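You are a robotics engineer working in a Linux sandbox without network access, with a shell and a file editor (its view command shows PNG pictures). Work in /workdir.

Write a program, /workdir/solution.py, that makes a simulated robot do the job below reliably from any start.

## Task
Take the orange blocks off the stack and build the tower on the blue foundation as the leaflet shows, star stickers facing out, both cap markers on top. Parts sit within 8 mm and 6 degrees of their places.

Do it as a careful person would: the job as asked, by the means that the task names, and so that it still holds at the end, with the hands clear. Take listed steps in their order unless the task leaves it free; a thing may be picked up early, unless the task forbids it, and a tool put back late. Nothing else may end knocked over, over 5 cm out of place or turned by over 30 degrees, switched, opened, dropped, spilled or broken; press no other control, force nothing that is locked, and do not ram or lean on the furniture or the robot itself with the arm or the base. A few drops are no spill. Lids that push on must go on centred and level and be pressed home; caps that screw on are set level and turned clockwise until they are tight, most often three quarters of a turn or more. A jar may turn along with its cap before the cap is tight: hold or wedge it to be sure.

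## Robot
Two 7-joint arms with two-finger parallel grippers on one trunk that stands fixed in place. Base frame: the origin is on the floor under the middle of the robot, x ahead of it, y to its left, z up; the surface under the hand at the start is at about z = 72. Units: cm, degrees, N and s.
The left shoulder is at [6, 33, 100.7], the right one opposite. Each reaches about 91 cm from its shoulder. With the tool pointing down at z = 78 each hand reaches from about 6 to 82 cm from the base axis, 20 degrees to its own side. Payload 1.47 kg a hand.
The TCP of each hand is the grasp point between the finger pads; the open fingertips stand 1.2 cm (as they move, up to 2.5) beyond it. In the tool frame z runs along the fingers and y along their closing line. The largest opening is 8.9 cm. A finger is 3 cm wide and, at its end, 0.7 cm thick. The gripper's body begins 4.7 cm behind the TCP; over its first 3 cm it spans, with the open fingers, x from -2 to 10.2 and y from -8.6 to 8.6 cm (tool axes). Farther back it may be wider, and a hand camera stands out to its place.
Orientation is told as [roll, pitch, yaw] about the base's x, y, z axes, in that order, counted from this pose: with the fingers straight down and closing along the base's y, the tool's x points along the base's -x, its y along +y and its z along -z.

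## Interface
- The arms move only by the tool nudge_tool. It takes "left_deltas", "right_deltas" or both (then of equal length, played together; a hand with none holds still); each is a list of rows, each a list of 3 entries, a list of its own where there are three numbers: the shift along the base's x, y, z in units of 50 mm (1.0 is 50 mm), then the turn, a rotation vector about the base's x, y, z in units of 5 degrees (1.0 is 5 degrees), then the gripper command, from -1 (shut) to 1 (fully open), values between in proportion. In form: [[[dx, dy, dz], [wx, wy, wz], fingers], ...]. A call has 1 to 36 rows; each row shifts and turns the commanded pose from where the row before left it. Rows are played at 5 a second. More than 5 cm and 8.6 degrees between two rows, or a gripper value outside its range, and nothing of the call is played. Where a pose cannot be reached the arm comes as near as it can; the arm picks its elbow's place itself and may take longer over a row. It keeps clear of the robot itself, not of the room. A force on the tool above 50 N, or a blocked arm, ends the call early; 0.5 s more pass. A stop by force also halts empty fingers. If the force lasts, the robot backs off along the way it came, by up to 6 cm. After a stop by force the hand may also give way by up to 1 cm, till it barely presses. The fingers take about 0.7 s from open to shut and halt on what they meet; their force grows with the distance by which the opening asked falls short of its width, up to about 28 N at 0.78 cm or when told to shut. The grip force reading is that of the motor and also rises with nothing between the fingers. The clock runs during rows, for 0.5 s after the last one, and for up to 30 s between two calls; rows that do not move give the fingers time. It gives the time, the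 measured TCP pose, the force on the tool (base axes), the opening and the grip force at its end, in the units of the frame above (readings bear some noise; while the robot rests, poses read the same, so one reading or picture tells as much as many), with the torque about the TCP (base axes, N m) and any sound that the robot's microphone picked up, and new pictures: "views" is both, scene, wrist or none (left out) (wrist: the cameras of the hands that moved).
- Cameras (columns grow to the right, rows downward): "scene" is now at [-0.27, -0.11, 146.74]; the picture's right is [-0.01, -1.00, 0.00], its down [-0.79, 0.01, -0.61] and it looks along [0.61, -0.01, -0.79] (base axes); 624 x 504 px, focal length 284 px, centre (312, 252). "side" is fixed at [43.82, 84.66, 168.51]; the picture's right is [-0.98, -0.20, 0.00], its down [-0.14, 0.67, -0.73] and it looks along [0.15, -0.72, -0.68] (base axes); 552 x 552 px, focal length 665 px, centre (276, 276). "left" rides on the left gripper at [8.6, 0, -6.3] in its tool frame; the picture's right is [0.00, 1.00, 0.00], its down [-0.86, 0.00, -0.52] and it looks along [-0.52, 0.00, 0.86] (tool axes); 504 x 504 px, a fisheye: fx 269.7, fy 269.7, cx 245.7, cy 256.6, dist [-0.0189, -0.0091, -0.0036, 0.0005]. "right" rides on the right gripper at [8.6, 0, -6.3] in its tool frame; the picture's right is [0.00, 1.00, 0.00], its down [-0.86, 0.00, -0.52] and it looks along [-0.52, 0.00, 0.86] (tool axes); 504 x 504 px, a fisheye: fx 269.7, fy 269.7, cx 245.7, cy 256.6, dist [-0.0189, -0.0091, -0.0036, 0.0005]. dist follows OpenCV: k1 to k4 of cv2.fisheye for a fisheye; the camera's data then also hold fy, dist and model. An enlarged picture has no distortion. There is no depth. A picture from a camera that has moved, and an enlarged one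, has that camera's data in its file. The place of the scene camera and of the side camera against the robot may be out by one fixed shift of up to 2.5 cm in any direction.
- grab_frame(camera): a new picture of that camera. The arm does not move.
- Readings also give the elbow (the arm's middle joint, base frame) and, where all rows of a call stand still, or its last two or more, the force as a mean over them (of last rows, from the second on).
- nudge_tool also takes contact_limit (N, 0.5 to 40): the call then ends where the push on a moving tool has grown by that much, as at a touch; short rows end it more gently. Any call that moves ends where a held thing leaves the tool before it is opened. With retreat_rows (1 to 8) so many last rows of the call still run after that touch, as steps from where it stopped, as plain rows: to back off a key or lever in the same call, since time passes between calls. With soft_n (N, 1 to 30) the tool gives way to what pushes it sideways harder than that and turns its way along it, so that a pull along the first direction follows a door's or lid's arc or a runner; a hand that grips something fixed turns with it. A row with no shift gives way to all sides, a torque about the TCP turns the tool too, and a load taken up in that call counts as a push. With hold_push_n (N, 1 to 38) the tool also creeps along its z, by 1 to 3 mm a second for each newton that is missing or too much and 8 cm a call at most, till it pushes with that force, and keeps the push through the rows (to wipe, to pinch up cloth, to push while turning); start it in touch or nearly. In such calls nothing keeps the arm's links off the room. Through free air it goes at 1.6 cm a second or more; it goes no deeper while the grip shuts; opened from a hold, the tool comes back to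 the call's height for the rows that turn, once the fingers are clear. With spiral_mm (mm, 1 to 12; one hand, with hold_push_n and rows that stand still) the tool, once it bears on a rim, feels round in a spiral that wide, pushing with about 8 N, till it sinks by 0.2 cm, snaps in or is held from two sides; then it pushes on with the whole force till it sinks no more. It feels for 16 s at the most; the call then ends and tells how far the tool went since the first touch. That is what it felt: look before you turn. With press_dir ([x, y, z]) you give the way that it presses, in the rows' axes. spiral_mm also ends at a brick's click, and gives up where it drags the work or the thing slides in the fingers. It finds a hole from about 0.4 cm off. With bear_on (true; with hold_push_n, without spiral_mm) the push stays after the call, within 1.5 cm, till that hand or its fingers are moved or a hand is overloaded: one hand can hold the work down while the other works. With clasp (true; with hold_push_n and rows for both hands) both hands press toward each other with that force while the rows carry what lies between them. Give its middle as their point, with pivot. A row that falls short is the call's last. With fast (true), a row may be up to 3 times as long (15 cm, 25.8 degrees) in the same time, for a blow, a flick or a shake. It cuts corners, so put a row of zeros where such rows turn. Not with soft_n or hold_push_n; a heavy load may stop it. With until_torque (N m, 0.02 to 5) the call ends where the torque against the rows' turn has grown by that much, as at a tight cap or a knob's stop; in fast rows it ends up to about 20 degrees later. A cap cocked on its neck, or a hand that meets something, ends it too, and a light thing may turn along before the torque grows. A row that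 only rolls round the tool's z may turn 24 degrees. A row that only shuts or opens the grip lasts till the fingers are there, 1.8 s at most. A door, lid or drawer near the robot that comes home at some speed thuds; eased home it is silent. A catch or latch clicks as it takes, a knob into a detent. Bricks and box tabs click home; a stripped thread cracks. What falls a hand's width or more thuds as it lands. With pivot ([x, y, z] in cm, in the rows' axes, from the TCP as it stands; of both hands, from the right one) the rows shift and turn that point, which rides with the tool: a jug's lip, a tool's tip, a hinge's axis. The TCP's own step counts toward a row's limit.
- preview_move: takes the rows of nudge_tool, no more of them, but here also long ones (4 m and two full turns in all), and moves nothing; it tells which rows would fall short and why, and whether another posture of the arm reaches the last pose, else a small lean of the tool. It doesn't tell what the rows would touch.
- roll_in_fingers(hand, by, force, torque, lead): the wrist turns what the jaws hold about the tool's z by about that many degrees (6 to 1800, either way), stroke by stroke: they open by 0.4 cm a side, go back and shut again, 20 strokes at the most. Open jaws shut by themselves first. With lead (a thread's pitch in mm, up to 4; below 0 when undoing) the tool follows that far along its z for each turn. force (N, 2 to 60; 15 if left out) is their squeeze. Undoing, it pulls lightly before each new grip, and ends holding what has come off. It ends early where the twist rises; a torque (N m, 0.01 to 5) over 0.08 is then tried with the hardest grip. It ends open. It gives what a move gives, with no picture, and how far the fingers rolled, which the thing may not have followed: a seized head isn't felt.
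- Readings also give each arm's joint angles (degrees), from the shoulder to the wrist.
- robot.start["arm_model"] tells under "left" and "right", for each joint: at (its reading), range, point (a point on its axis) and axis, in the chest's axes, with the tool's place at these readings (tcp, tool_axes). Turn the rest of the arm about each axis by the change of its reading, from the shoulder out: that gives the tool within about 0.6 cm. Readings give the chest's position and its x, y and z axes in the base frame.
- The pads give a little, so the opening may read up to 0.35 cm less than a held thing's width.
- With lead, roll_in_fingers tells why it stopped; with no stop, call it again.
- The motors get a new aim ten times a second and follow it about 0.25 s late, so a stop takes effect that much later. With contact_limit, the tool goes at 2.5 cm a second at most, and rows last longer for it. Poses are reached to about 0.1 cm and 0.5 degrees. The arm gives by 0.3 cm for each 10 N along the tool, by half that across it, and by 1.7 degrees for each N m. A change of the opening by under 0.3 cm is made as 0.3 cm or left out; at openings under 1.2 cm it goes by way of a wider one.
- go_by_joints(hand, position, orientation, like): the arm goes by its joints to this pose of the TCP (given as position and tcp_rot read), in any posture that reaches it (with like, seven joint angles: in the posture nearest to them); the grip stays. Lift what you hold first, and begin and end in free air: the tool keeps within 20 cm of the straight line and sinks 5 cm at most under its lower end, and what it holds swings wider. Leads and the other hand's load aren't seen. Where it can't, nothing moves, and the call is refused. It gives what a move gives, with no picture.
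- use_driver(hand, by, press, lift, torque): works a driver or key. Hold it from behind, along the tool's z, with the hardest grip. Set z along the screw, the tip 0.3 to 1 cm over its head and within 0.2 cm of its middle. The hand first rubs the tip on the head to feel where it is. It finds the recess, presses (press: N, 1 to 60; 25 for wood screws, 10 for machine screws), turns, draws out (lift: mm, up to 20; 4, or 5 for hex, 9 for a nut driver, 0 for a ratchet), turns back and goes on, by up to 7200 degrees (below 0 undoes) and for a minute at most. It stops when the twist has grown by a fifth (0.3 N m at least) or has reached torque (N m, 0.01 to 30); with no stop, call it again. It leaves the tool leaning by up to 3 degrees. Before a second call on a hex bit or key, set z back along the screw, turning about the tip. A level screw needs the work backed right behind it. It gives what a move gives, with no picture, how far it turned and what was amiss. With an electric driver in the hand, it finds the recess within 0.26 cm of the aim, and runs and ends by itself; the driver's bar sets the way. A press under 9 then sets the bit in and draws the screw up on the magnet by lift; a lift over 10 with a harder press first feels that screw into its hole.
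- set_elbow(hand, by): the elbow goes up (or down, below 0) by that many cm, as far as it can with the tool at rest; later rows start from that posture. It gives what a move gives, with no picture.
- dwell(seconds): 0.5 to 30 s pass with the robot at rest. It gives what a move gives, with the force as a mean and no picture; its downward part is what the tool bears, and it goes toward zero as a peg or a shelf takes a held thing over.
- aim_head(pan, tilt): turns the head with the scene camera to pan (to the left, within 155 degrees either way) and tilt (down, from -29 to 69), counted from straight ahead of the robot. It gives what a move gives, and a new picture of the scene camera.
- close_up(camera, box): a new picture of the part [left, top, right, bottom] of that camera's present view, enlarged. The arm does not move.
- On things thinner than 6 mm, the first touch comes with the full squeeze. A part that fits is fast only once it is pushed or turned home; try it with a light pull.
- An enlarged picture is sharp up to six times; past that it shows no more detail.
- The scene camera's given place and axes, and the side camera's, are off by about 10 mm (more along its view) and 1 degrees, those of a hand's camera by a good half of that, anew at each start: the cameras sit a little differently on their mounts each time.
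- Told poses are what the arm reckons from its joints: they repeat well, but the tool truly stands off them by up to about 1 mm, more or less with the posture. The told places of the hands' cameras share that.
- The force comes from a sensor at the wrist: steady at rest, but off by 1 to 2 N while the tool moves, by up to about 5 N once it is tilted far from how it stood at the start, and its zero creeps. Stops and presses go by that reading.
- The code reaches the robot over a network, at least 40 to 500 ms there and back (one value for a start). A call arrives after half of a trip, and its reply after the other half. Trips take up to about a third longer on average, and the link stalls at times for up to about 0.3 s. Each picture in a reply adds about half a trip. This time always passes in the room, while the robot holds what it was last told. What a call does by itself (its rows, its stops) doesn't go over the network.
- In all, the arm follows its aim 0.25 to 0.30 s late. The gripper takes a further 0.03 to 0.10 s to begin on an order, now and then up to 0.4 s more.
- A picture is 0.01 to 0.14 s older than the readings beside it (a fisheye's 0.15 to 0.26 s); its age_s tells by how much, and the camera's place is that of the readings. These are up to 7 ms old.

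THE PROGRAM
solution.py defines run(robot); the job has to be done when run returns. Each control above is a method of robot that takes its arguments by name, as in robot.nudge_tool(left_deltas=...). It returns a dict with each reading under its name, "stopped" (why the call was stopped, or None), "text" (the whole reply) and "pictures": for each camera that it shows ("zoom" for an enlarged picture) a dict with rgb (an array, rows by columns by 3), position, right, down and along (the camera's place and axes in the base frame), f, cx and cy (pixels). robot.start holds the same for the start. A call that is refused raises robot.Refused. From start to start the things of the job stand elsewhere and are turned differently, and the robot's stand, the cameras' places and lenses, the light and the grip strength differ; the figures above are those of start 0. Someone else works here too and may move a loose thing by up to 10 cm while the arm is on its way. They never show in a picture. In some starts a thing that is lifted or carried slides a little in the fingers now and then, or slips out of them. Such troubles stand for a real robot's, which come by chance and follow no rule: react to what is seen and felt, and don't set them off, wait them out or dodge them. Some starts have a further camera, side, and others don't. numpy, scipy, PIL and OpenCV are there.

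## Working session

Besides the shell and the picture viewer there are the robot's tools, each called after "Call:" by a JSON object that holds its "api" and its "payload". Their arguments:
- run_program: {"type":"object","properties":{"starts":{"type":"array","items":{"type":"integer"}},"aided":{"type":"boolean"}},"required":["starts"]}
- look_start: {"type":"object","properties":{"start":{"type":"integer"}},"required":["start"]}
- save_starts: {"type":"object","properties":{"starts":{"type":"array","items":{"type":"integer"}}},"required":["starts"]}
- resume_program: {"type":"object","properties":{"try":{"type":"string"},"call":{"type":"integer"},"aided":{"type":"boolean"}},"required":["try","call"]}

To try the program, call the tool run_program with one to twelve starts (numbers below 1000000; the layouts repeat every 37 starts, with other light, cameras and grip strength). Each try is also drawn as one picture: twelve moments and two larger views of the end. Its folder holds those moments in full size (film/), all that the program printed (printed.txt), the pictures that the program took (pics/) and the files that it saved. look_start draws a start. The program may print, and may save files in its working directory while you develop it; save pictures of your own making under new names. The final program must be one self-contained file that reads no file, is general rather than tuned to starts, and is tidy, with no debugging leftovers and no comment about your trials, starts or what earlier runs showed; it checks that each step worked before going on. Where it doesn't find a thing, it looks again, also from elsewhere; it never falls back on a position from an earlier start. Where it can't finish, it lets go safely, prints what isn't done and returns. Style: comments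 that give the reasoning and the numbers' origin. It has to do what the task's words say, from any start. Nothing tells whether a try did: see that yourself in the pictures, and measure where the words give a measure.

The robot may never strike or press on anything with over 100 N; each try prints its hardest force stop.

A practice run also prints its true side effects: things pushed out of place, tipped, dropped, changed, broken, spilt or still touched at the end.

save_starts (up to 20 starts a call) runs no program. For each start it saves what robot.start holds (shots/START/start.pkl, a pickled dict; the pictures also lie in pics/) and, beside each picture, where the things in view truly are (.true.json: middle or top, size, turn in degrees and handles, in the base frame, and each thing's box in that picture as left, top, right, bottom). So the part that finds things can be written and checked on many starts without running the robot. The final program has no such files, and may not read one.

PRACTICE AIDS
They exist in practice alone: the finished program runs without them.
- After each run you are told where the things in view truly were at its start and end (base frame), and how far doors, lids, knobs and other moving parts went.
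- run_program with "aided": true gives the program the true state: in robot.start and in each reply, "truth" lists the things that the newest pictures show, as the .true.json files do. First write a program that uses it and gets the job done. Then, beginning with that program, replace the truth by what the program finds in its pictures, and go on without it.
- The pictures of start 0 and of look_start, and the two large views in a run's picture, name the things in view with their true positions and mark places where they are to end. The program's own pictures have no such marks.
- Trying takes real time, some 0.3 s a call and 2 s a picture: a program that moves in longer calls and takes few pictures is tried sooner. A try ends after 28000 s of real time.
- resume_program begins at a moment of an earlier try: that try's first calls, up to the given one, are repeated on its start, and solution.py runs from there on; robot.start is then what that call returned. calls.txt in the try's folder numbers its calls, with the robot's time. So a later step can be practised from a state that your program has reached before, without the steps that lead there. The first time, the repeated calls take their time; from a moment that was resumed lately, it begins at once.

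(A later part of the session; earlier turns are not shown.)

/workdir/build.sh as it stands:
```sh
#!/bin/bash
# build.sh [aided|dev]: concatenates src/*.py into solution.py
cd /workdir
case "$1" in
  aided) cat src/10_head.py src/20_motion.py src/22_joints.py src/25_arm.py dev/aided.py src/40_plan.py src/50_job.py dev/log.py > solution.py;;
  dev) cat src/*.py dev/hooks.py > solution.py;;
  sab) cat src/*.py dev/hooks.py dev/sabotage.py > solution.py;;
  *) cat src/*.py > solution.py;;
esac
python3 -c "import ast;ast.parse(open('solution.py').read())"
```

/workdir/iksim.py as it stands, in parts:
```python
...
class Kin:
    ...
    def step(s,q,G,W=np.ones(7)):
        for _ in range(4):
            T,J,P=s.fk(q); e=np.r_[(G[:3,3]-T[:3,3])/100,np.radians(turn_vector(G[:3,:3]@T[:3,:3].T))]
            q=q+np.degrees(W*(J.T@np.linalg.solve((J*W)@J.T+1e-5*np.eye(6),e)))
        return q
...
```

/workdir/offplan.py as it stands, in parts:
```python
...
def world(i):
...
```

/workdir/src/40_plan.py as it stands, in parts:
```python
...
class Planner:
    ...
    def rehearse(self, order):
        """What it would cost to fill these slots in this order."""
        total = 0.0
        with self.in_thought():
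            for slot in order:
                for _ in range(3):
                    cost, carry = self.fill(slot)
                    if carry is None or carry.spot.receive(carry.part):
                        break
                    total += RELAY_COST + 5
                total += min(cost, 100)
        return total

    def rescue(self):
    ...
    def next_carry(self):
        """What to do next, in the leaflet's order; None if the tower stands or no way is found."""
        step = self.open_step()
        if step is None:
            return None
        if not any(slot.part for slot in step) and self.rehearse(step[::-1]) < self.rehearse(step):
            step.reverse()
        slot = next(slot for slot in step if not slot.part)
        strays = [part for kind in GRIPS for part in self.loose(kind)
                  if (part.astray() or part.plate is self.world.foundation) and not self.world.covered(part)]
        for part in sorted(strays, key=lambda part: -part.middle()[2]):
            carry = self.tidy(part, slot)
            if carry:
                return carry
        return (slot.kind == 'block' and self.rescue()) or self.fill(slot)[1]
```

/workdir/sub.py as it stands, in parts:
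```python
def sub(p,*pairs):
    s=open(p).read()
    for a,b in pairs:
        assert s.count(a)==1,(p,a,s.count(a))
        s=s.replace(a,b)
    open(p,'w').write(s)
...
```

Call:
{"api": "run_program", "payload": {"starts": [153,190,227,264,301,338,125,162,199,136,173,210], "aided": true}}

```text
start 153: the program ran to its end; ended at 878 s after 383 calls; force stops 0; side effects: none; picture: runs/020_start153/film.png
truly, at the start (base frame, cm): foundation plate middle [73.8, -11.6, 74.8], turned -170.0 degrees; practice block middle [50.1, 37.5, 91.5], turned -89.0 degrees; practice block middle [70.7, 37.7, 91.5], turned -89.0 degrees; practice block middle [50.0, 47.8, 91.5], turned -89.0 degrees; practice block middle [70.6, 48.0, 91.5], turned -89.0 degrees; practice block middle [50.1, 37.5, 81.3], turned -89.0 degrees; practice block middle [70.7, 37.7, 81.3], turned -89.0 degrees; practice block middle [50.0, 47.8, 81.3], turned -89.0 degrees; practice block middle [70.6, 48.0, 81.3], turned -89.0 degrees; starred practice block middle [50.2, 27.2, 81.3], turned -89.0 degrees; starred practice block middle [70.8, 27.4, 81.3], turned -89.0 degrees; cap marker middle [55.1, -40.2, 76.7], turned -89.0 degrees; cap marker middle [69.7, -49.1, 76.7], turned 92.0 degrees
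truly, at the end (base frame, cm): foundation plate middle [73.8, -11.6, 74.8], turned -170.0 degrees; practice block middle [88.8, -8.7, 81.3], turned -170.0 degrees; practice block middle [78.8, -10.6, 81.3], turned -170.0 degrees; practice block middle [58.3, -14.4, 81.3], turned -170.0 degrees; practice block middle [68.5, -12.6, 81.3], turned -170.0 degrees; practice block middle [84.8, -14.7, 91.5], turned -79.0 degrees; practice block middle [64.3, -18.6, 91.5], turned -79.0 degrees; practice block middle [82.7, -4.5, 91.5], turned -79.0 degrees; practice block middle [62.5, -8.3, 91.5], turned -80.0 degrees; starred practice block middle [72.6, -6.4, 101.7], turned 101.0 degrees; starred practice block middle [74.5, -16.7, 101.7], turned -79.0 degrees; cap marker middle [67.6, -7.3, 110.2], turned -79.0 degrees; cap marker middle [79.6, -15.5, 110.2], turned 101.0 degrees
Looking again, as a block slipped out of the left hand.
The tower stands as the leaflet shows.
done t 877 real 1559 looks 144
verdict [0.31, 0.14, 0.26, 0.31, 0.19, 0.29, 0.43, 0.27, 0.2, 0.34, 0.34, 0.28] [True, True]

start 190: the program ran to its end; ended at 833 s after 355 calls; force stops 0; side effects: none; picture: runs/020_start190/film.png
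truly, at the start (base frame, cm): foundation plate middle [73.8, -11.6, 74.8], turned -170.0 degrees; practice block middle [50.1, 37.5, 91.5], turned -89.0 degrees; practice block middle [70.7, 37.7, 91.5], turned -89.0 degrees; practice block middle [50.0, 47.8, 91.5], turned -89.0 degrees; practice block middle [70.6, 48.0, 91.5], turned -89.0 degrees; practice block middle [50.1, 37.5, 81.3], turned -89.0 degrees; practice block middle [70.7, 37.7, 81.3], turned -89.0 degrees; practice block middle [50.0, 47.8, 81.3], turned -89.0 degrees; practice block middle [70.6, 48.0, 81.3], turned -89.0 degrees; starred practice block middle [50.2, 27.2, 81.3], turned -89.0 degrees; starred practice block middle [70.8, 27.4, 81.3], turned -89.0 degrees; cap marker middle [55.1, -40.2, 76.7], turned -89.0 degrees; cap marker middle [69.7, -49.1, 76.7], turned 92.0 degrees
truly, at the end (base frame, cm): foundation plate middle [73.8, -11.6, 74.8], turned -170.0 degrees; practice block middle [88.8, -8.7, 81.3], turned -170.0 degrees; practice block middle [78.8, -10.9, 81.3], turned -170.0 degrees; practice block middle [58.6, -14.4, 81.3], turned -170.0 degrees; practice block middle [68.5, -12.6, 81.3], turned -170.0 degrees; practice block middle [84.5, -14.9, 91.5], turned -80.0 degrees; practice block middle [64.4, -18.6, 91.5], turned -79.0 degrees; practice block middle [83.1, -4.6, 91.5], turned -80.0 degrees; practice block middle [62.6, -8.5, 91.5], turned -80.0 degrees; starred practice block middle [72.8, -6.5, 101.7], turned 100.0 degrees; starred practice block middle [74.7, -16.8, 101.7], turned -79.0 degrees; cap marker middle [67.7, -7.6, 110.2], turned -80.0 degrees; cap marker middle [79.6, -15.9, 110.2], turned 100.0 degrees
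The tower stands as the leaflet shows.
done t 832 real 1381 looks 132
verdict [0.31, 0.21, 0.26, 0.13, 0.34, 0.21, 0.16, 0.25, 0.14, 0.12, 0.23, 0.24] [True, True]

start 227: the program ran to its end; ended at 894 s after 406 calls; force stops 0; side effects: none; picture: runs/020_start227/film.png
truly, at the start (base frame, cm): foundation plate middle [73.8, -11.6, 74.8], turned -170.0 degrees; practice block middle [50.1, 37.5, 91.5], turned -89.0 degrees; practice block middle [70.7, 37.7, 91.5], turned -89.0 degrees; practice block middle [50.0, 47.8, 91.5], turned -89.0 degrees; practice block middle [70.6, 48.0, 91.5], turned -89.0 degrees; practice block middle [50.1, 37.5, 81.3], turned -89.0 degrees; practice block middle [70.7, 37.7, 81.3], turned -89.0 degrees; practice block middle [50.0, 47.8, 81.3], turned -89.0 degrees; practice block middle [70.6, 48.0, 81.3], turned -89.0 degrees; starred practice block middle [50.2, 27.2, 81.3], turned -89.0 degrees; starred practice block middle [70.8, 27.4, 81.3], turned -89.0 degrees; cap marker middle [55.1, -40.2, 76.7], turned -89.0 degrees; cap marker middle [69.7, -49.1, 76.7], turned 92.0 degrees
truly, at the end (base frame, cm): foundation plate middle [73.8, -11.6, 74.8], turned -170.0 degrees; practice block middle [88.8, -8.7, 81.3], turned -170.0 degrees; practice block middle [78.7, -10.6, 81.3], turned -170.0 degrees; practice block middle [58.6, -14.3, 81.3], turned -169.0 degrees; practice block middle [68.6, -12.5, 81.3], turned -170.0 degrees; practice block middle [84.9, -14.7, 91.5], turned -80.0 degrees; practice block middle [64.5, -18.6, 91.5], turned -79.0 degrees; practice block middle [82.7, -4.7, 91.5], turned -79.0 degrees; practice block middle [62.8, -8.5, 91.5], turned -79.0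 degrees; starred practice block middle [74.8, -16.8, 101.7], turned -79.0 degrees; starred practice block middle [72.8, -6.5, 101.7], turned 101.0 degrees; cap marker middle [67.7, -7.5, 110.2], turned -80.0 degrees; cap marker middle [79.7, -15.6, 110.2], turned 100.0 degrees
Looking again, as a block slipped out of the left hand.
The tower stands as the leaflet shows.
done t 893 real 1645 looks 150
verdict [0.31, 0.21, 0.14, 0.06, 0.2, 0.16, 0.36, 0.19, 0.17, 0.12, 0.21, 0.18] [True, True]

start 264: the program ran to its end; ended at 798 s after 352 calls; force stops 0; side effects: none; picture: runs/020_start264/film.png
truly, at the start (base frame, cm): foundation plate middle [73.8, -11.6, 74.8], turned -170.0 degrees; practice block middle [50.1, 37.5, 91.5], turned -89.0 degrees; practice block middle [70.7, 37.7, 91.5], turned -89.0 degrees; practice block middle [50.0, 47.8, 91.5], turned -89.0 degrees; practice block middle [70.6, 48.0, 91.5], turned -89.0 degrees; practice block middle [50.1, 37.5, 81.3], turned -89.0 degrees; practice block middle [70.7, 37.7, 81.3], turned -89.0 degrees; practice block middle [50.0, 47.8, 81.3], turned -89.0 degrees; practice block middle [70.6, 48.0, 81.3], turned -89.0 degrees; starred practice block middle [50.2, 27.2, 81.3], turned -89.0 degrees; starred practice block middle [70.8, 27.4, 81.3], turned -89.0 degrees; cap marker middle [55.1, -40.2, 76.7], turned -89.0 degrees; cap marker middle [69.7, -49.1, 76.7], turned 92.0 degrees
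truly, at the end (base frame, cm): foundation plate middle [73.8, -11.6, 74.8], turned -170.0 degrees; practice block middle [88.9, -8.7, 81.3], turned -171.0 degrees; practice block middle [78.7, -10.7, 81.3], turned -170.0 degrees; practice block middle [58.4, -14.5, 81.3], turned -170.0 degrees; practice block middle [68.5, -12.5, 81.3], turned -170.0 degrees; practice block middle [84.6, -14.9, 91.5], turned -80.0 degrees; practice block middle [64.4, -18.5, 91.5], turned -80.0 degrees; practice block middle [83.0, -4.6, 91.5], turned -79.0 degrees; practice block middle [62.7, -8.5, 91.5], turned -80.0 degrees; starred practice block middle [72.7, -6.5, 101.7], turned 100.0 degrees; starred practice block middle [74.6, -16.9, 101.7], turned -80.0 degrees; cap marker middle [67.7, -7.6, 110.2], turned -80.0 degrees; cap marker middle [79.7, -15.8, 110.2], turned 100.0 degrees
The tower stands as the leaflet shows.
done t 797 real 1434 looks 132
verdict [0.25, 0.18, 0.23, 0.29, 0.24, 0.16, 0.16, 0.2, 0.25, 0.21, 0.12, 0.24] [True, True]

start 301: the program ran to its end; ended at 774 s after 354 calls; force stops 0; side effects: none; picture: runs/020_start301/film.png
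truly, at the start (base frame, cm): foundation plate middle [73.8, -11.6, 74.8], turned -170.0 degrees; practice block middle [50.1, 37.5, 91.5], turned -89.0 degrees; practice block middle [70.7, 37.7, 91.5], turned -89.0 degrees; practice block middle [50.0, 47.8, 91.5], turned -89.0 degrees; practice block middle [70.6, 48.0, 91.5], turned -89.0 degrees; practice block middle [50.1, 37.5, 81.3], turned -89.0 degrees; practice block middle [70.7, 37.7, 81.3], turned -89.0 degrees; practice block middle [50.0, 47.8, 81.3], turned -89.0 degrees; practice block middle [70.6, 48.0, 81.3], turned -89.0 degrees; starred practice block middle [50.2, 27.2, 81.3], turned -89.0 degrees; starred practice block middle [70.8, 27.4, 81.3], turned -89.0 degrees; cap marker middle [55.1, -40.2, 76.7], turned -89.0 degrees; cap marker middle [69.7, -49.1, 76.7], turned 92.0 degrees
truly, at the end (base frame, cm): foundation plate middle [73.8, -11.6, 74.8], turned -170.0 degrees; practice block middle [88.8, -8.7, 81.3], turned -170.0 degrees; practice block middle [78.7, -10.6, 81.3], turned -170.0 degrees; practice block middle [58.5, -14.4, 81.3], turned -169.0 degrees; practice block middle [68.6, -12.5, 81.3], turned -170.0 degrees; practice block middle [84.5, -14.8, 91.5], turned -80.0 degrees; practice block middle [64.4, -18.6, 91.5], turned -80.0 degrees; practice block middle [82.6, -4.6, 91.5], turned -79.0 degrees; practice block middle [62.4, -8.3, 91.5], turned -80.0 degrees; starred practice block middle [72.4, -6.4, 101.7], turned 100.0 degrees; starred practice block middle [74.5, -16.7, 101.7], turned -79.0 degrees; cap marker middle [67.5, -7.4, 110.2], turned -79.0 degrees; cap marker middle [79.5, -15.8, 110.2], turned 101.0 degrees
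The tower stands as the leaflet shows.
done t 774 real 1420 looks 132
verdict [0.31, 0.21, 0.14, 0.15, 0.35, 0.21, 0.47, 0.37, 0.2, 0.52, 0.29, 0.35] [True, True]

start 338: the program ran to its end; ended at 567 s after 254 calls; force stops 0; side effects: none; picture: runs/020_start338/film.png
truly, at the start (base frame, cm): foundation plate middle [73.8, -11.6, 74.8], turned -170.0 degrees; practice block middle [50.1, 37.5, 91.5], turned -89.0 degrees; practice block middle [70.7, 37.7, 91.5], turned -89.0 degrees; practice block middle [50.0, 47.8, 91.5], turned -89.0 degrees; practice block middle [70.6, 48.0, 91.5], turned -89.0 degrees; practice block middle [50.1, 37.5, 81.3], turned -89.0 degrees; practice block middle [70.7, 37.7, 81.3], turned -89.0 degrees; practice block middle [50.0, 47.8, 81.3], turned -89.0 degrees; practice block middle [70.6, 48.0, 81.3], turned -89.0 degrees; starred practice block middle [50.2, 27.2, 81.3], turned -89.0 degrees; starred practice block middle [70.8, 27.4, 81.3], turned -89.0 degrees; cap marker middle [55.1, -40.2, 76.7], turned -89.0 degrees; cap marker middle [69.7, -49.1, 76.7], turned 92.0 degrees
truly, at the end (base frame, cm): foundation plate middle [73.8, -11.6, 74.8], turned -170.0 degrees; practice block middle [88.9, -8.7, 81.3], turned -170.0 degrees; practice block middle [78.7, -10.6, 81.3], turned -170.0 degrees; practice block middle [58.4, -14.3, 81.3], turned -169.0 degrees; practice block middle [68.5, -12.4, 81.3], turned -170.0 degrees; practice block middle [84.9, -14.8, 91.5], turned -80.0 degrees; practice block middle [64.5, -18.5, 91.5], turned -79.0 degrees; practice block middle [62.6, -8.4, 91.5], turned 101.0 degrees; practice block middle [70.6, 48.0, 81.3], turned -90.0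 degrees; starred practice block middle [50.2, 27.2, 81.3], turned -89.0 degrees; starred practice block middle [70.8, 27.4, 81.3], turned -89.0 degrees; cap marker middle [55.1, -40.2, 76.7], turned -89.0 degrees; cap marker middle [69.7, -49.1, 76.7], turned 92.0 degrees
Looking again, as a block slipped out of the left hand.
Not done: step 4, block 1; step 5, back starred block; step 5, front starred block; step 6, back cap; step 6, front cap.
done t 566 real 1032 looks 94
verdict [0.25, 0.21, 0.25, 0.19, 0.12, 0.08, 10.23, 0.19, 48.74, 39.67, 48.31, 48.64] [False, False]

start 125: the program ran to its end; ended at 812 s after 355 calls; force stops 0; side effects: none; picture: runs/020_start125/film.png
truly, at the start (base frame, cm): foundation plate middle [69.8, -13.3, 74.8], turned -163.0 degrees; practice block middle [46.6, 34.0, 91.5], turned -91.0 degrees; practice block middle [67.2, 33.6, 91.5], turned -91.0 degrees; practice block middle [46.8, 44.3, 91.5], turned -91.0 degrees; practice block middle [67.4, 43.9, 91.5], turned -91.0 degrees; practice block middle [46.6, 34.0, 81.3], turned -91.0 degrees; practice block middle [67.2, 33.6, 81.3], turned -91.0 degrees; practice block middle [46.8, 44.3, 81.3], turned -91.0 degrees; practice block middle [67.4, 43.9, 81.3], turned -91.0 degrees; starred practice block middle [46.4, 23.7, 81.3], turned -91.0 degrees; starred practice block middle [67.0, 23.3, 81.3], turned -91.0 degrees; cap marker middle [41.3, -46.1, 76.7], turned -4.0 degrees; cap marker middle [65.6, -49.0, 76.7], turned -28.0 degrees; stack plate middle [56.9, 33.8, 74.8], turned -91.0 degrees
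truly, at the end (base frame, cm): foundation plate middle [69.8, -13.3, 74.8], turned -163.0 degrees; practice block middle [84.5, -8.7, 81.3], turned -163.0 degrees; practice block middle [74.8, -11.8, 81.3], turned -164.0 degrees; practice block middle [55.2, -17.7, 81.3], turned -163.0 degrees; practice block middle [64.8, -14.7, 81.3], turned -164.0 degrees; practice block middle [61.4, -21.2, 91.5], turned -73.0 degrees; practice block middle [80.9, -15.3, 91.5], turned -73.0 degrees; practice block middle [58.5, -11.4, 91.5], turned -73.0 degrees; practice block middle [78.2, -5.4, 91.5], turned -73.0 degrees; starred practice block middle [68.3, -8.3, 101.7], turned 107.0 degrees; starred practice block middle [71.3, -18.3, 101.7], turned -73.0 degrees; cap marker middle [63.5, -9.7, 110.2], turned 17.0 degrees; cap marker middle [76.3, -16.8, 110.2], turned 16.0 degrees
The tower stands as the leaflet shows.
done t 811 real 1459 looks 132
verdict [0.12, 0.09, 0.14, 0.22, 0.27, 0.08, 0.08, 0.08, 0.09, 0.09, 0.15, 0.24] [True, True]

start 162: the program ran to its end; ended at 824 s after 386 calls; force stops 0; side effects: none; picture: runs/020_start162/film.png
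truly, at the start (base frame, cm): foundation plate middle [69.8, -13.3, 74.8], turned -163.0 degrees; practice block middle [46.6, 34.0, 91.5], turned -91.0 degrees; practice block middle [67.2, 33.6, 91.5], turned -91.0 degrees; practice block middle [46.8, 44.3, 91.5], turned -91.0 degrees; practice block middle [67.4, 43.9, 91.5], turned -91.0 degrees; practice block middle [46.6, 34.0, 81.3], turned -91.0 degrees; practice block middle [67.2, 33.6, 81.3], turned -91.0 degrees; practice block middle [46.8, 44.3, 81.3], turned -91.0 degrees; practice block middle [67.4, 43.9, 81.3], turned -91.0 degrees; starred practice block middle [46.4, 23.7, 81.3], turned -91.0 degrees; starred practice block middle [67.0, 23.3, 81.3], turned -91.0 degrees; cap marker middle [41.3, -46.1, 76.7], turned -4.0 degrees; cap marker middle [65.6, -49.0, 76.7], turned -28.0 degrees
truly, at the end (base frame, cm): foundation plate middle [69.8, -13.3, 74.8], turned -163.0 degrees; practice block middle [84.5, -8.7, 81.3], turned -164.0 degrees; practice block middle [74.8, -11.7, 81.3], turned -164.0 degrees; practice block middle [55.0, -17.6, 81.3], turned -163.0 degrees; practice block middle [64.8, -14.7, 81.3], turned -164.0 degrees; practice block middle [61.2, -21.2, 91.5], turned -73.0 degrees; practice block middle [80.9, -15.4, 91.5], turned -74.0 degrees; practice block middle [58.5, -11.4, 91.5], turned -73.0 degrees; practice block middle [78.2, -5.4, 91.5], turned -73.0 degrees; starred practice block middle [68.2, -8.4, 101.7], turned 106.0 degrees; starred practice block middle [71.3, -18.4, 101.7], turned -73.0 degrees; cap marker middle [63.4, -9.7, 110.2], turned 17.0 degrees; cap marker middle [76.1, -16.7, 110.2], turned 16.0 degrees
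Looking again, as the grip on a cap failed.
The tower stands as the leaflet shows.
done t 824 real 1568 looks 144
verdict [0.12, 0.13, 0.14, 0.22, 0.32, 0.26, 0.08, 0.08, 0.18, 0.11, 0.17, 0.21] [True, True]

start 199: the program ran to its end; ended at 839 s after 387 calls; force stops 0; side effects: none; picture: runs/020_start199/film.png
truly, at the start (base frame, cm): foundation plate middle [69.8, -13.3, 74.8], turned -163.0 degrees; practice block middle [46.6, 34.0, 91.5], turned -91.0 degrees; practice block middle [67.2, 33.6, 91.5], turned -91.0 degrees; practice block middle [46.8, 44.3, 91.5], turned -91.0 degrees; practice block middle [67.4, 43.9, 91.5], turned -91.0 degrees; practice block middle [46.6, 34.0, 81.3], turned -91.0 degrees; practice block middle [67.2, 33.6, 81.3], turned -91.0 degrees; practice block middle [46.8, 44.3, 81.3], turned -91.0 degrees; practice block middle [67.4, 43.9, 81.3], turned -91.0 degrees; starred practice block middle [46.4, 23.7, 81.3], turned -91.0 degrees; starred practice block middle [67.0, 23.3, 81.3], turned -91.0 degrees; cap marker middle [41.3, -46.1, 76.7], turned -4.0 degrees; cap marker middle [65.6, -49.0, 76.7], turned -28.0 degrees
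truly, at the end (base frame, cm): foundation plate middle [69.8, -13.3, 74.8], turned -163.0 degrees; practice block middle [84.5, -8.7, 81.3], turned -164.0 degrees; practice block middle [74.7, -11.7, 81.3], turned -164.0 degrees; practice block middle [55.2, -17.8, 81.3], turned -163.0 degrees; practice block middle [64.8, -14.8, 81.3], turned -163.0 degrees; practice block middle [61.4, -21.2, 91.5], turned -73.0 degrees; practice block middle [80.9, -15.2, 91.5], turned -73.0 degrees; practice block middle [58.2, -11.4, 91.5], turned -73.0 degrees; practice block middle [78.1, -5.4, 91.5], turned -73.0 degrees; starred practice block middle [68.1, -8.4, 101.7], turned 107.0 degrees; starred practice block middle [71.2, -18.3, 101.7], turned -73.0 degrees; cap marker middle [63.4, -9.9, 110.2], turned 17.0 degrees; cap marker middle [76.2, -16.9, 110.2], turned 17.0 degrees
Looking again, as a block slipped out of the right hand.
The tower stands as the leaflet shows.
done t 838 real 1578 looks 144
verdict [0.12, 0.11, 0.09, 0.18, 0.26, 0.08, 0.08, 0.25, 0.14, 0.2, 0.21, 0.11] [True, True]

start 136: the program ran to its end; ended at 1096 s after 478 calls; force stops 0; side effects: none; picture: runs/020_start136/film.png
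truly, at the start (base frame, cm): foundation plate middle [73.7, -7.5, 74.8], turned 176.0 degrees; practice block middle [53.4, 26.3, 91.5], turned -84.0 degrees; practice block middle [73.9, 28.5, 91.5], turned -84.0 degrees; practice block middle [52.3, 36.5, 91.5], turned -84.0 degrees; practice block middle [72.8, 38.7, 91.5], turned -84.0 degrees; practice block middle [53.4, 26.3, 81.3], turned -84.0 degrees; practice block middle [73.9, 28.5, 81.3], turned -84.0 degrees; practice block middle [52.3, 36.5, 81.3], turned -84.0 degrees; practice block middle [72.8, 38.7, 81.3], turned -84.0 degrees; starred practice block middle [54.5, 16.0, 81.3], turned -84.0 degrees; starred practice block middle [75.0, 18.2, 81.3], turned -84.0 degrees; cap marker middle [63.0, -63.1, 76.7], turned -4.0 degrees; cap marker middle [59.3, -29.9, 76.7], turned -178.0 degrees
truly, at the end (base frame, cm): foundation plate middle [73.7, -7.5, 74.8], turned 176.0 degrees; practice block middle [88.9, -8.3, 81.3], turned 176.0 degrees; practice block middle [58.0, -6.6, 81.3], turned 177.0 degrees; practice block middle [68.3, -7.2, 81.3], turned 177.0 degrees; practice block middle [78.6, -7.7, 81.3], turned 176.0 degrees; practice block middle [83.9, -3.0, 91.5], turned -93.0 degrees; practice block middle [63.3, -1.6, 91.5], turned -93.0 degrees; practice block middle [83.2, -13.2, 91.5], turned -94.0 degrees; practice block middle [62.8, -12.2, 91.5], turned -93.0 degrees; starred practice block middle [73.2, -12.6, 101.7], turned -93.0 degrees; starred practice block middle [73.7, -2.1, 101.7], turned 87.0 degrees; cap marker middle [68.7, -2.0, 110.2], turned 87.0 degrees; cap marker middle [78.2, -12.9, 110.2], turned 176.0 degrees
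Looking again, as a block slipped out of the left hand.
Looking again, as a cap slipped out of the right hand.
Looking again, as the grip on a cap failed.
The tower stands as the leaflet shows.
done t 1095 real 1878 looks 174
verdict [0.34, 0.27, 0.29, 0.35, 0.49, 0.44, 0.39, 0.45, 0.45, 0.15, 0.24, 0.31] [True, True]

start 173: the program ran to its end; ended at 944 s after 380 calls; force stops 0; side effects: none; picture: runs/020_start173/film.png
truly, at the start (base frame, cm): foundation plate middle [73.7, -7.5, 74.8], turned 176.0 degrees; practice block middle [53.4, 26.3, 91.5], turned -84.0 degrees; practice block middle [73.9, 28.5, 91.5], turned -84.0 degrees; practice block middle [52.3, 36.5, 91.5], turned -84.0 degrees; practice block middle [72.8, 38.7, 91.5], turned -84.0 degrees; practice block middle [53.4, 26.3, 81.3], turned -84.0 degrees; practice block middle [73.9, 28.5, 81.3], turned -84.0 degrees; practice block middle [52.3, 36.5, 81.3], turned -84.0 degrees; practice block middle [72.8, 38.7, 81.3], turned -84.0 degrees; starred practice block middle [54.5, 16.0, 81.3], turned -84.0 degrees; starred practice block middle [75.0, 18.2, 81.3], turned -84.0 degrees; cap marker middle [63.0, -63.1, 76.7], turned -4.0 degrees; cap marker middle [59.3, -29.9, 76.7], turned -178.0 degrees
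truly, at the end (base frame, cm): foundation plate middle [73.7, -7.5, 74.8], turned 176.0 degrees; practice block middle [88.9, -8.5, 81.3], turned 177.0 degrees; practice block middle [58.3, -6.6, 81.3], turned 177.0 degrees; practice block middle [68.5, -7.3, 81.3], turned 176.0 degrees; practice block middle [78.8, -8.0, 81.3], turned 176.0 degrees; practice block middle [84.0, -3.0, 91.5], turned -94.0 degrees; practice block middle [63.5, -1.7, 91.5], turned -93.0 degrees; practice block middle [83.3, -13.2, 91.5], turned -94.0 degrees; practice block middle [62.9, -12.2, 91.5], turned -93.0 degrees; starred practice block middle [73.2, -12.6, 101.7], turned -94.0 degrees; starred practice block middle [73.8, -2.0, 101.7], turned 87.0 degrees; cap marker middle [68.8, -2.0, 110.2], turned 86.0 degrees; cap marker middle [78.5, -13.0, 110.2], turned 177.0 degrees
The tower stands as the leaflet shows.
done t 942 real 1604 looks 138
verdict [0.19, 0.18, 0.15, 0.23, 0.29, 0.35, 0.33, 0.36, 0.45, 0.15, 0.16, 0.1] [True, True]

start 210: the program ran to its end; ended at 858 s after 379 calls; force stops 0; side effects: none; picture: runs/020_start210/film.png
truly, at the start (base frame, cm): foundation plate middle [73.7, -7.5, 74.8], turned 176.0 degrees; practice block middle [53.4, 26.3, 91.5], turned -84.0 degrees; practice block middle [73.9, 28.5, 91.5], turned -84.0 degrees; practice block middle [52.3, 36.5, 91.5], turned -84.0 degrees; practice block middle [72.8, 38.7, 91.5], turned -84.0 degrees; practice block middle [53.4, 26.3, 81.3], turned -84.0 degrees; practice block middle [73.9, 28.5, 81.3], turned -84.0 degrees; practice block middle [52.3, 36.5, 81.3], turned -84.0 degrees; practice block middle [72.8, 38.7, 81.3], turned -84.0 degrees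; starred practice block middle [54.5, 16.0, 81.3], turned -84.0 degrees; starred practice block middle [75.0, 18.2, 81.3], turned -84.0 degrees; cap marker middle [63.0, -63.1, 76.7], turned -4.0 degrees; cap marker middle [59.3, -29.9, 76.7], turned -178.0 degrees
truly, at the end (base frame, cm): foundation plate middle [73.7, -7.5, 74.8], turned 176.0 degrees; practice block middle [88.9, -8.4, 81.3], turned 176.0 degrees; practice block middle [58.3, -6.6, 81.3], turned 176.0 degrees; practice block middle [68.4, -7.3, 81.3], turned 176.0 degrees; practice block middle [78.7, -7.9, 81.3], turned 176.0 degrees; practice block middle [84.0, -3.0, 91.5], turned -94.0 degrees; practice block middle [63.6, -1.6, 91.5], turned -94.0 degrees; practice block middle [83.2, -13.2, 91.5], turned -94.0 degrees; practice block middle [62.8, -12.2, 91.5], turned -93.0 degrees; starred practice block middle [73.2, -12.5, 101.7], turned -93.0 degrees; starred practice block middle [73.9, -2.2, 101.7], turned 86.0 degrees; cap marker middle [78.4, -13.0, 110.2], turned -4.0 degrees; cap marker middle [68.7, -2.1, 110.2], turned 176.0 degrees
The tower stands as the leaflet shows.
done t 858 real 1540 looks 138
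verdict [0.19, 0.23, 0.15, 0.28, 0.2, 0.35, 0.39, 0.45, 0.23, 0.2, 0.26, 0.13] [True, True]
```

```bash
cd /workdir; cat runs/020_start338/out.txt | cut -c1-220 | tail -n 70; cat dev/hooks.py
```

```text
   [10] review, missing [] 9.2s
       foundation [ 73.7 -11.5  72. ] err -0.12 0.09 -0.05 yaw 0.5 tilt 0/0 on None  
t=38 call 22 next: right block [49.9 37.7 85.2] lean 50 w 5.3 tip 0 -> step 2, block 1 3.1s
   [12] confirm block ok err 0.02 -0.05 0.05 yaw 0.1 tilt 0/0 0.85/41 grp 0.83 0.9s
   [14] confirm foundation ok err -0.14 0.12 -0.05 yaw 0.5 tilt 0/0 0.79/104 grp 0.79 0.8s
   [14] grip ok err -0.10 -0.12 0.08 yaw 0.0 tilt 0/0 0.93/82 grp 0.93 gap 5.27 0.4s
      touch 2.15 above goal; stopped in row 13 (right hand): the force on the tool change
   [16] confirm block ok err -0.16 -0.17 0.05 yaw 0.5 tilt 0/0 0.98/112 grp 0.87 0.9s
t=94 call 39 next: left block [70.5 37.8 85.2] lean 50 w 5.3 tip 0 -> step 2, block 2 0.5s
   [18] confirm block ok err -0.04 0.04 0.05 yaw -0.3 tilt 0/0 0.85/55 grp 0.75 0.7s
   [20] confirm foundation ok err -0.17 0.11 -0.05 yaw 0.5 tilt 0/0 0.65/89 grp 0.70 0.7s
   [20] grip ok err -0.11 -0.07 -0.08 yaw 0.6 tilt 0/0 0.94/60 grp 0.94 gap 5.27 0.3s
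      touch 1.88 above goal; stopped in row 17 (left hand): the force on the tool changed
   [22] confirm block ok err -0.16 -0.03 0.05 yaw 0.6 tilt 0/0 0.88/88 grp 0.77 0.7s
t=134 call 57 next: left block [70.5 48.1 85.2] lean 30 w 5.3 tip 0 -> step 2, block 3 0.3s
   [24] confirm block ok err -0.07 0.03 0.05 yaw -0.4 tilt 0/0 0.96/77 grp 0.79 1.1s
   [26] confirm foundation ok err -0.09 0.15 -0.05 yaw 0.6 tilt 0/0 0.51/88 grp 0.62 0.8s
   [26] grip ok err -0.12 -0.10 -0.05 yaw 0.3 tilt 0/0 0.90/86 grp 0.90 gap 5.27 0.4s
      touch 1.95 above goal; stopped in row 16 (left hand): the force on the tool changed
   [28] confirm block ok err -0.19 -0.02 0.05 yaw 0.6 tilt 0/0 0.82/103 grp 0.76 0.9s
t=169 call 74 next: left block [49.8 47.9 85.2] lean 0 w 5.3 tip 0 -> step 2, block 4 0.2s
   [30] confirm block ok err -0.11 0.11 0.05 yaw -0.4 tilt 0/0 0.92/100 grp 0.72 0.9s
   [32] confirm foundation ok err -0.18 0.07 -0.05 yaw 0.8 tilt 0/0 0.35/81 grp 0.45 1.0s
   [32] grip ok err -0.01 -0.06 0.05 yaw -0.3 tilt 0/0 0.91/101 grp 0.91 gap 5.27 0.4s
      touch 2.05 above goal; stopped in row 16 (left hand): the force on the tool changed
   [34] confirm block ok err -0.04 0.10 0.05 yaw -0.1 tilt 0/0 0.73/130 grp 0.63 1.0s
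   [44] review, missing [] 9.1s
       foundation [ 73.7 -11.5  72. ] err -0.12 0.09 -0.05 yaw 0.5 tilt 0/0 on None  
t=239 call 115 next: right block [49.9 37.4 75. ] lean 40 w 5.3 tip 16 -> step 3, block 1 40.6s
   [46] confirm block ok err 0.08 -0.11 0.05 yaw 0.4 tilt 0/0 0.88/53 grp 0.89 1.0s
   [48] confirm foundation ok err -0.14 -0.02 -0.05 yaw 0.4 tilt 0/0 0.69/62 grp 0.85 1.0s
   [48] grip ok err 0.11 -0.09 0.07 yaw -0.3 tilt 16/16 0.90/83 grp 0.90 gap 5.27 0.4s
      touch 2.02 above goal; stopped in row 13 (right hand): the force on the tool change
   [50] confirm block ok err -0.06 -0.09 0.05 yaw 0.1 tilt 0/0 0.94/86 grp 0.84 0.9s
t=310 call 135 next: left block [70.6 37.6 75. ] lean 30 w 5.3 tip 0 -> step 3, block 2 0.5s
   [52] confirm block ok err -0.08 0.08 0.05 yaw -0.5 tilt 0/0 0.96/51 grp 0.79 1.3s
   [54] confirm foundation ok err -0.12 0.15 -0.05 yaw 0.5 tilt 0/0 0.19/62 grp 0.57 1.1s
   [54] grip ok err 0.09 0.21 0.16 yaw -0.5 tilt 0/0 0.88/37 grp 0.88 gap 5.15 0.4s
      touch 2.09 above goal; stopped in row 16 (left hand): the force on the tool changed
   [56] confirm block ok err -0.09 0.13 0.05 yaw -0.3 tilt 0/0 0.93/60 grp 0.71 1.4s
   [66] review, missing [] 10.7s
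       foundation [ 73.7 -11.5  72. ] err -0.12 0.09 -0.05 yaw 0.5 tilt 0/0 on None  
t=385 call 176 next: left block [49.9 47.9 75. ] lean 60 w 5.3 tip 0 -> step 4, block 1 5.8s
   [68] confirm block ok err -0.10 0.21 0.05 yaw -0.6 tilt 0/0 0.76/102 grp 0.70 0.9s
Looking again, as a block slipped out of the left hand.
   [78] review, missing [] 18.2s
       foundation [ 73.7 -11.5  72. ] err -0.12 0.09 -0.05 yaw 0.5 tilt 0/0 on None  
       block [45.2 48.9 78.6] err -0.10 0.02 0.02 yaw 1.8 tilt 28/28 on None astray [  41.   -3. -166.]
t=453 call 209 next: left block [45.2 48.9 78.6] lean 12 w 5.3 tip 0 -> step 4, block 2 0.9s
   [80] confirm block ok err -0.13 0.00 0.09 yaw 2.0 tilt 27/28 0.82/143 grp 0.82 0.7s
   [82] confirm foundation ok err -0.16 0.18 -0.05 yaw 0.5 tilt 0/0 0.20/62 grp 0.67 1.3s
   [82] grip ok err 0.03 0.07 0.03 yaw -0.2 tilt 0/1 0.95/46 grp 0.95 gap 5.15 0.4s
      touch 1.88 above goal; stopped in row 16 (left hand): the force on the tool changed
   [84] confirm block ok err -0.11 0.10 0.05 yaw -0.2 tilt 0/0 0.94/71 grp 0.74 1.5s
next: nothing 3.2s
   [94] review, missing [] 9.1s
       foundation [ 73.7 -11.5  72. ] err -0.12 0.09 -0.05 yaw 0.5 tilt 0/0 on None  
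next: nothing 2.9s
Not done: step 4, block 1; step 5, back starred block; step 5, front starred block; step 6, back cap; step 6, front cap.
done t 566 real 1032 looks 94
verdict [0.25, 0.21, 0.25, 0.19, 0.12, 0.08, 10.23, 0.19, 48.74, 39.67, 48.31, 48.64] [False, False]


# ================================================================ dev hooks (never in the final file)
import json as _json, pickle as _pickle, time as _time, inspect as _inspect
_KIND={'practice block':'block','starred practice block':'block','cap marker':'cap','foundation plate':'foundation','stack plate':'stack','leaflet':'leaflet'}
class _D: truth=[]; n=0; t=0; job=None; t0=_time.time()
class Logged:
    def __init__(s,robot):
        s.r=robot; s.start=robot.start; s.Refused=robot.Refused; s.f=open('log.jsonl','w'); s.n=0
    def __getattr__(s,name):
        def call(**k):
            try: r=getattr(s.r,name)(**k)
            except s.Refused as e:
                print('   refused',name,str(e)[:200]); raise
            s.n+=1; s.last=r; _D.t=r.get('t',_D.t)
            if r.get('truth') and name=='grab_frame': _D.truth=r['truth']
            rec={a:b for a,b in r.items() if a not in('pictures','text','truth')}
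            rec['extra']=[x for x in r['text'].split('\n') if not x.startswith(('left_','right_','t:','chest','head'))]
            rec['truth']=[(t['name'],t['centre'],t['yaw'],t['tilt']) for t in r.get('truth') or []]
            s.f.write(_json.dumps(dict(n=s.n,call=name,args=k,reply=rec),default=lambda o:np.asarray(o).tolist())+'\n'); s.f.flush()
            return r
        return call
_look=Eyes.look
def _look2(s,arm):
    v=_look(s,arm); r=s.robot.last; p=dict(r['pictures'][arm.hand]); _D.n+=1
    p['png']=cv2.imencode('.png',p.pop('rgb'))[1]; W=s.world.parts
    rec=dict(p=p,T=arm.T,gap=arm.gap,hand=arm.hand,truth=r.get('truth') or [],where='/'.join(f.function for f in _inspect.stack()[1:3]),call=s.robot.n,
             parts=[(q.kind,q.T.copy(),q.starred) for q in W],plates=[W.index(q.plate) if q.plate in W else None for q in W],handled=[q.handled for q in W],
             mounts={h:c.mount for h,c in s.cameras.items()},
             arms={h:dict(T=a.T,gap=a.gap,angles=a.angles,held=a.held,load=W.index(a.load) if a.load in W else None) for h,a in s.arms.items()})
    _pickle.dump(rec,open(f'look{_D.n:03d}.pkl','wb')); v.truth=rec['truth']; return v
Eyes.look=_look2
def _err(part,views):
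    c=[t for v in views for t in v.truth if _KIND.get(t['name'])==part.kind]
    if not c or part.kind=='leaflet': return 'n/a'
    h=(BODY[part.kind][2]+(STUD_HEIGHT if part.kind!='cap' else 0))/2; m=apply(part.T,[(0,0,h)])[0]
    t=min(c,key=lambda t:np.linalg.norm(m-t['centre'])); e=m-t['centre']
    dy=wrap(yaw_of(part.T)-t['yaw']-(90 if part.kind in('block','stack') else 0),90 if part.kind=='cap' else 180)
    return f"err {e[0]:.2f} {e[1]:.2f} {e[2]:.2f} yaw {dy:.1f} tilt {tilt_of(part.T):.0f}/{t['tilt']}"+(' BIG' if np.linalg.norm(e[:2 if part.kind=='foundation' else 3])>0.5 else '')
def _wrap(cls,name,after):
    f=getattr(cls,name)
    def g(s,*a,**k):
        t=_time.process_time(); r=f(s,*a,**k); after(s,r,_time.process_time()-t,*a,**k); return r
    setattr(cls,name,g)
_wrap(Eyes,'choose',lambda s,r,*a:setattr(s,'last',r))
def _agree(s,part): return '%.2f/%d'%agreement(s.last,[part])+(' grp %.2f'%agreement(s.last,s.world.group(part.plate or part))[0])
_wrap(Eyes,'confirm',lambda s,r,dt,views,part:print(f'   [{_D.n}] confirm',part.kind,'ok' if r else 'FAILED',_err(part,views),_agree(s,part),f'{dt:.1f}s'))
_wrap(Eyes,'check_grip',lambda s,r,dt,views,arm,*a:print(f'   [{_D.n}] grip','ok' if r else 'FAILED',_err(arm.load,views),_agree(s,arm.load),'gap',arm.gap,f'{dt:.1f}s'))
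def _rev(s,r,dt,views,*a):
    print(f'   [{_D.n}] review, missing',[p.kind for p in r],f'{dt:.1f}s')
    for p in s.world.parts:
        e=_err(p,views)
        if 'BIG' in e or p.kind=='foundation' or (p.kind in GRIPS and p.astray()): print('      ',p.kind,p.T[:3,3].round(1),e,'on',p.plate and p.plate.kind,'astray' if p.astray() else '',turn_vector(p.T[:3,:3]).round(0) if p.astray() else '')
_wrap(Eyes,'review',_rev)
def _plan(s,c,dt):
    if c is None: print('next: nothing',f'{dt:.1f}s'); return
    print(f"t={_D.t:.0f} call {_D.job.eyes.robot.n} next: {c.hand} {c.part.kind}{'*'*c.part.starred} {c.part.T[:3,3].round(1)} lean {c.grip['lean']:.0f} w {c.grip['width']} tip {c.spot.tip} ->",c.spot.slot.name if c.spot.slot else ('rest',c.spot.seated()[:3,3].round(1),round(tilt_of(c.spot.seated()))),f'{dt:.1f}s')
_wrap(Planner,'next_carry',_plan)
_wrap(Job,'__init__',lambda s,*a:setattr(_D,'job',s))
_wrap(Arm,'feel',lambda s,r,dt,goals,f:r and print('      touch',round(s.T[2,3]-goals[-1][2,3],2),'above goal;',r[:60]))
def _verdict(robot):
    """the tower by the truth"""
    T={}
    for cam in('left','right','scene'):
        for t in robot.grab_frame(camera=cam).get('truth') or []: T[(t['name'],tuple(t['centre']))]=t
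    T=list(T.values()); F=[t for t in T if t['name'].startswith('found')]
    if not F: return
    F=upright(*F[0]['centre'][:2],TABLE,wrap(F[0]['yaw']+90,180)-90); out=[]
    for slot in sum(tower_steps(),[]):
        P=F@slot.T; h=(BODY[slot.kind][2]+(STUD_HEIGHT if slot.kind!='cap' else 0))/2; m=apply(P,[(0,0,h)])[0]
        c=[t for t in T if _KIND[t['name']]==slot.kind and t['name'].startswith('star')==slot.starred]
        out.append(min([np.linalg.norm(m-t['centre']) for t in c]+[99]))
    st=[bool(np.dot((np.cos(np.radians(t['yaw'])),np.sin(np.radians(t['yaw']))),np.subtract(t['centre'][:2],F[:2,3]))>4) for t in T if t['name'].startswith('star')]
    print('verdict',np.round(out,2).tolist(),st)
_run=run
def run(robot):
    with open('out.txt','w',buffering=1) as f, contextlib.redirect_stdout(f):
        try:
            robot=Logged(robot); _run(robot); print('done t',round(_D.t),'real',round(_time.time()-_D.t0),'looks',_D.n); _verdict(robot)
        except Exception:
            import traceback; print(traceback.format_exc())
    print('\n'.join(l[:160] for l in open('out.txt').read().split('\n') if any(w in l for w in('SABO','Looking','Stopping','done','Error','nowhere','verdict','stands')))[-700:])
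```

```bash
cd /workdir && cat sub.py && cp -r src v/src_ctx9a && python3 - <<'E'
from sub import sub
sub('src/40_plan.py',
('''        """What it would cost to fill these slots in this order."""
''','''        """What it would cost to fill these slots in this order; infinite if no way is found."""
'''),
('''                total += min(cost, 100)
        return total
''','''                total += cost
        return total

    def arrange(self, step):
        """Puts a step's slots in order: from its far end, which the near parts would bar, unless the other way is easier."""
        first, last = (np.linalg.norm((self.world.foundation.T @ step[end].T)[:2, 3]) for end in (0, -1))
        if first < last:
            step.reverse()
        if self.rehearse(step[::-1]) < self.rehearse(step):
            step.reverse()
'''),
('''        if not any(slot.part for slot in step) and self.rehearse(step[::-1]) < self.rehearse(step):
            step.reverse()
''','''        if not any(slot.part for slot in step):
            self.arrange(step)
'''))
E
./build.sh dev; cat offplan.py; cat t39.py | head -60
```

```text
def sub(p,*pairs):
    s=open(p).read()
    for a,b in pairs:
        assert s.count(a)==1,(p,a,s.count(a))
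        s=s.replace(a,b)
    open(p,'w').write(s)
def cut(p,a,b,new):
    s=open(p).read(); i=s.index(a); j=s.index(b,i) if b else len(s)
    open(p,'w').write(s[:i]+new+s[j:])
import sys,time,pickle
for f in ('10_head.py','20_motion.py','22_joints.py','25_arm.py','40_plan.py'): exec(compile(open(f'/workdir/src/{f}').read(),f,'exec'))
from truth import layout
def world(i):
    L=layout(i); w=World()
    fx,fy,fa=L['found']; fa=wrap(fa+90,180)-90
    w.foundation=Part('foundation',upright(fx,fy,72,fa)); w.stack=Part('stack',upright(*L['stack'][:2],72,L['stack'][2]))
    w.parts=[w.foundation,w.stack]
    for x in (-1,1):
        for y in (-1,0,1):
            for l in (0,1)[:1+(y>=0)]:
                w.parts.append(Part('block',w.stack.T@upright(x*PITCH,y*PITCH,3+l*LAYER),y<0,w.stack))
    for c in L['caps']: w.parts.append(Part('cap',upright(c[0],c[1],72,c[2])))
    if i==34: w.parts.append(Part('leaflet',upright(80.6,-54,72)))
    else: w.parts.append(Part('leaflet',upright(95,-75,72)))
    w.note_walls(); w.surveyed={p:p.T for p in (w.stack,w.foundation)}
    return w
def tag(c):
    return f" {c.hand[0].upper()}{c.grip['lean']:.0f}"+(f't{abs(c.spot.tip)}' if c.spot.tip else '')+('' if c.spot.slot else '>')
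if __name__=='__main__':
  for i in [int(a) for a in sys.argv[1:]] or range(37):
    st=pickle.load(open(f'/workdir/shots/{i}/start.pkl','rb')); w=world(i); t0=time.time()
    P=Planner(w,{h:Reach(st,h) for h in HANDS}); out=''
    for n in range(30):
        c=P.next_carry()
        if c is None: break
        out+=tag(c); c.spot.receive(c.part)
    print(i,out,'' if all(s.part for s in P.slots) else 'FAIL',f'{time.time()-t0:.1f}s',flush=True)
"""why is there no plan for a stray: t39.py RUN:look"""
from vt import *
import collections
for a in sys.argv[1:]:
    d,n=a.split(':'); N=len(glob.glob(f'runs/{d}/look*.pkl')); n=int(n) if n else N
    E,w,views=replay(d,(n,)); st=pickle.load(open(f"shots/{int(d.split('start')[1])%37}/start.pkl",'rb')); P=Planner(w,{h:Reach(st,h) for h in HANDS}); P.recount()
    p=[p for p in w.parts if p.kind in GRIPS and p.astray()][0]; o=w.obstacles(p); G=FALLEN_GRIPS[p.kind][:,0]
    print(a,p.kind,p.middle(),'top faces',p.T[:3,2],'x',p.T[:3,0],'table spots',len(P.flat_spots(p)),len(P.flat_spots(p,90)))
    for h in HANDS:
        R=P.reach[h]; tools=p.T@G['T']; off=stand_off(p.T,G); over=raised(tools,SWING)
        t=[tools[:,2,2]<-.3,R.spare(tools)>=0,R.spare(off)>=0,R.spare(over)>=0,R.clear(tools,body_points(7.4),o,.8),R.clear(tools,finger_points(7.4),o,.1),R.clear(off,hand_points(7.4),o,.1)]
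        ok=np.isfinite(P.strain(h,p,G,p.T,o)); print('  ',h,np.cumprod(t,0).sum(1),[(int(g['lean']),round(g['width'],1)) for g in G[ok]])
    t0=time.time(); c=P.tidy(p,next(s for s in P.slots if not s.part)); print('  ->',c and (c.hand,c.grip['lean'],c.grip['width'],c.spot.seated()[:3,3],tilt_of(c.spot.seated())),f'{time.time()-t0:.0f}s')
```

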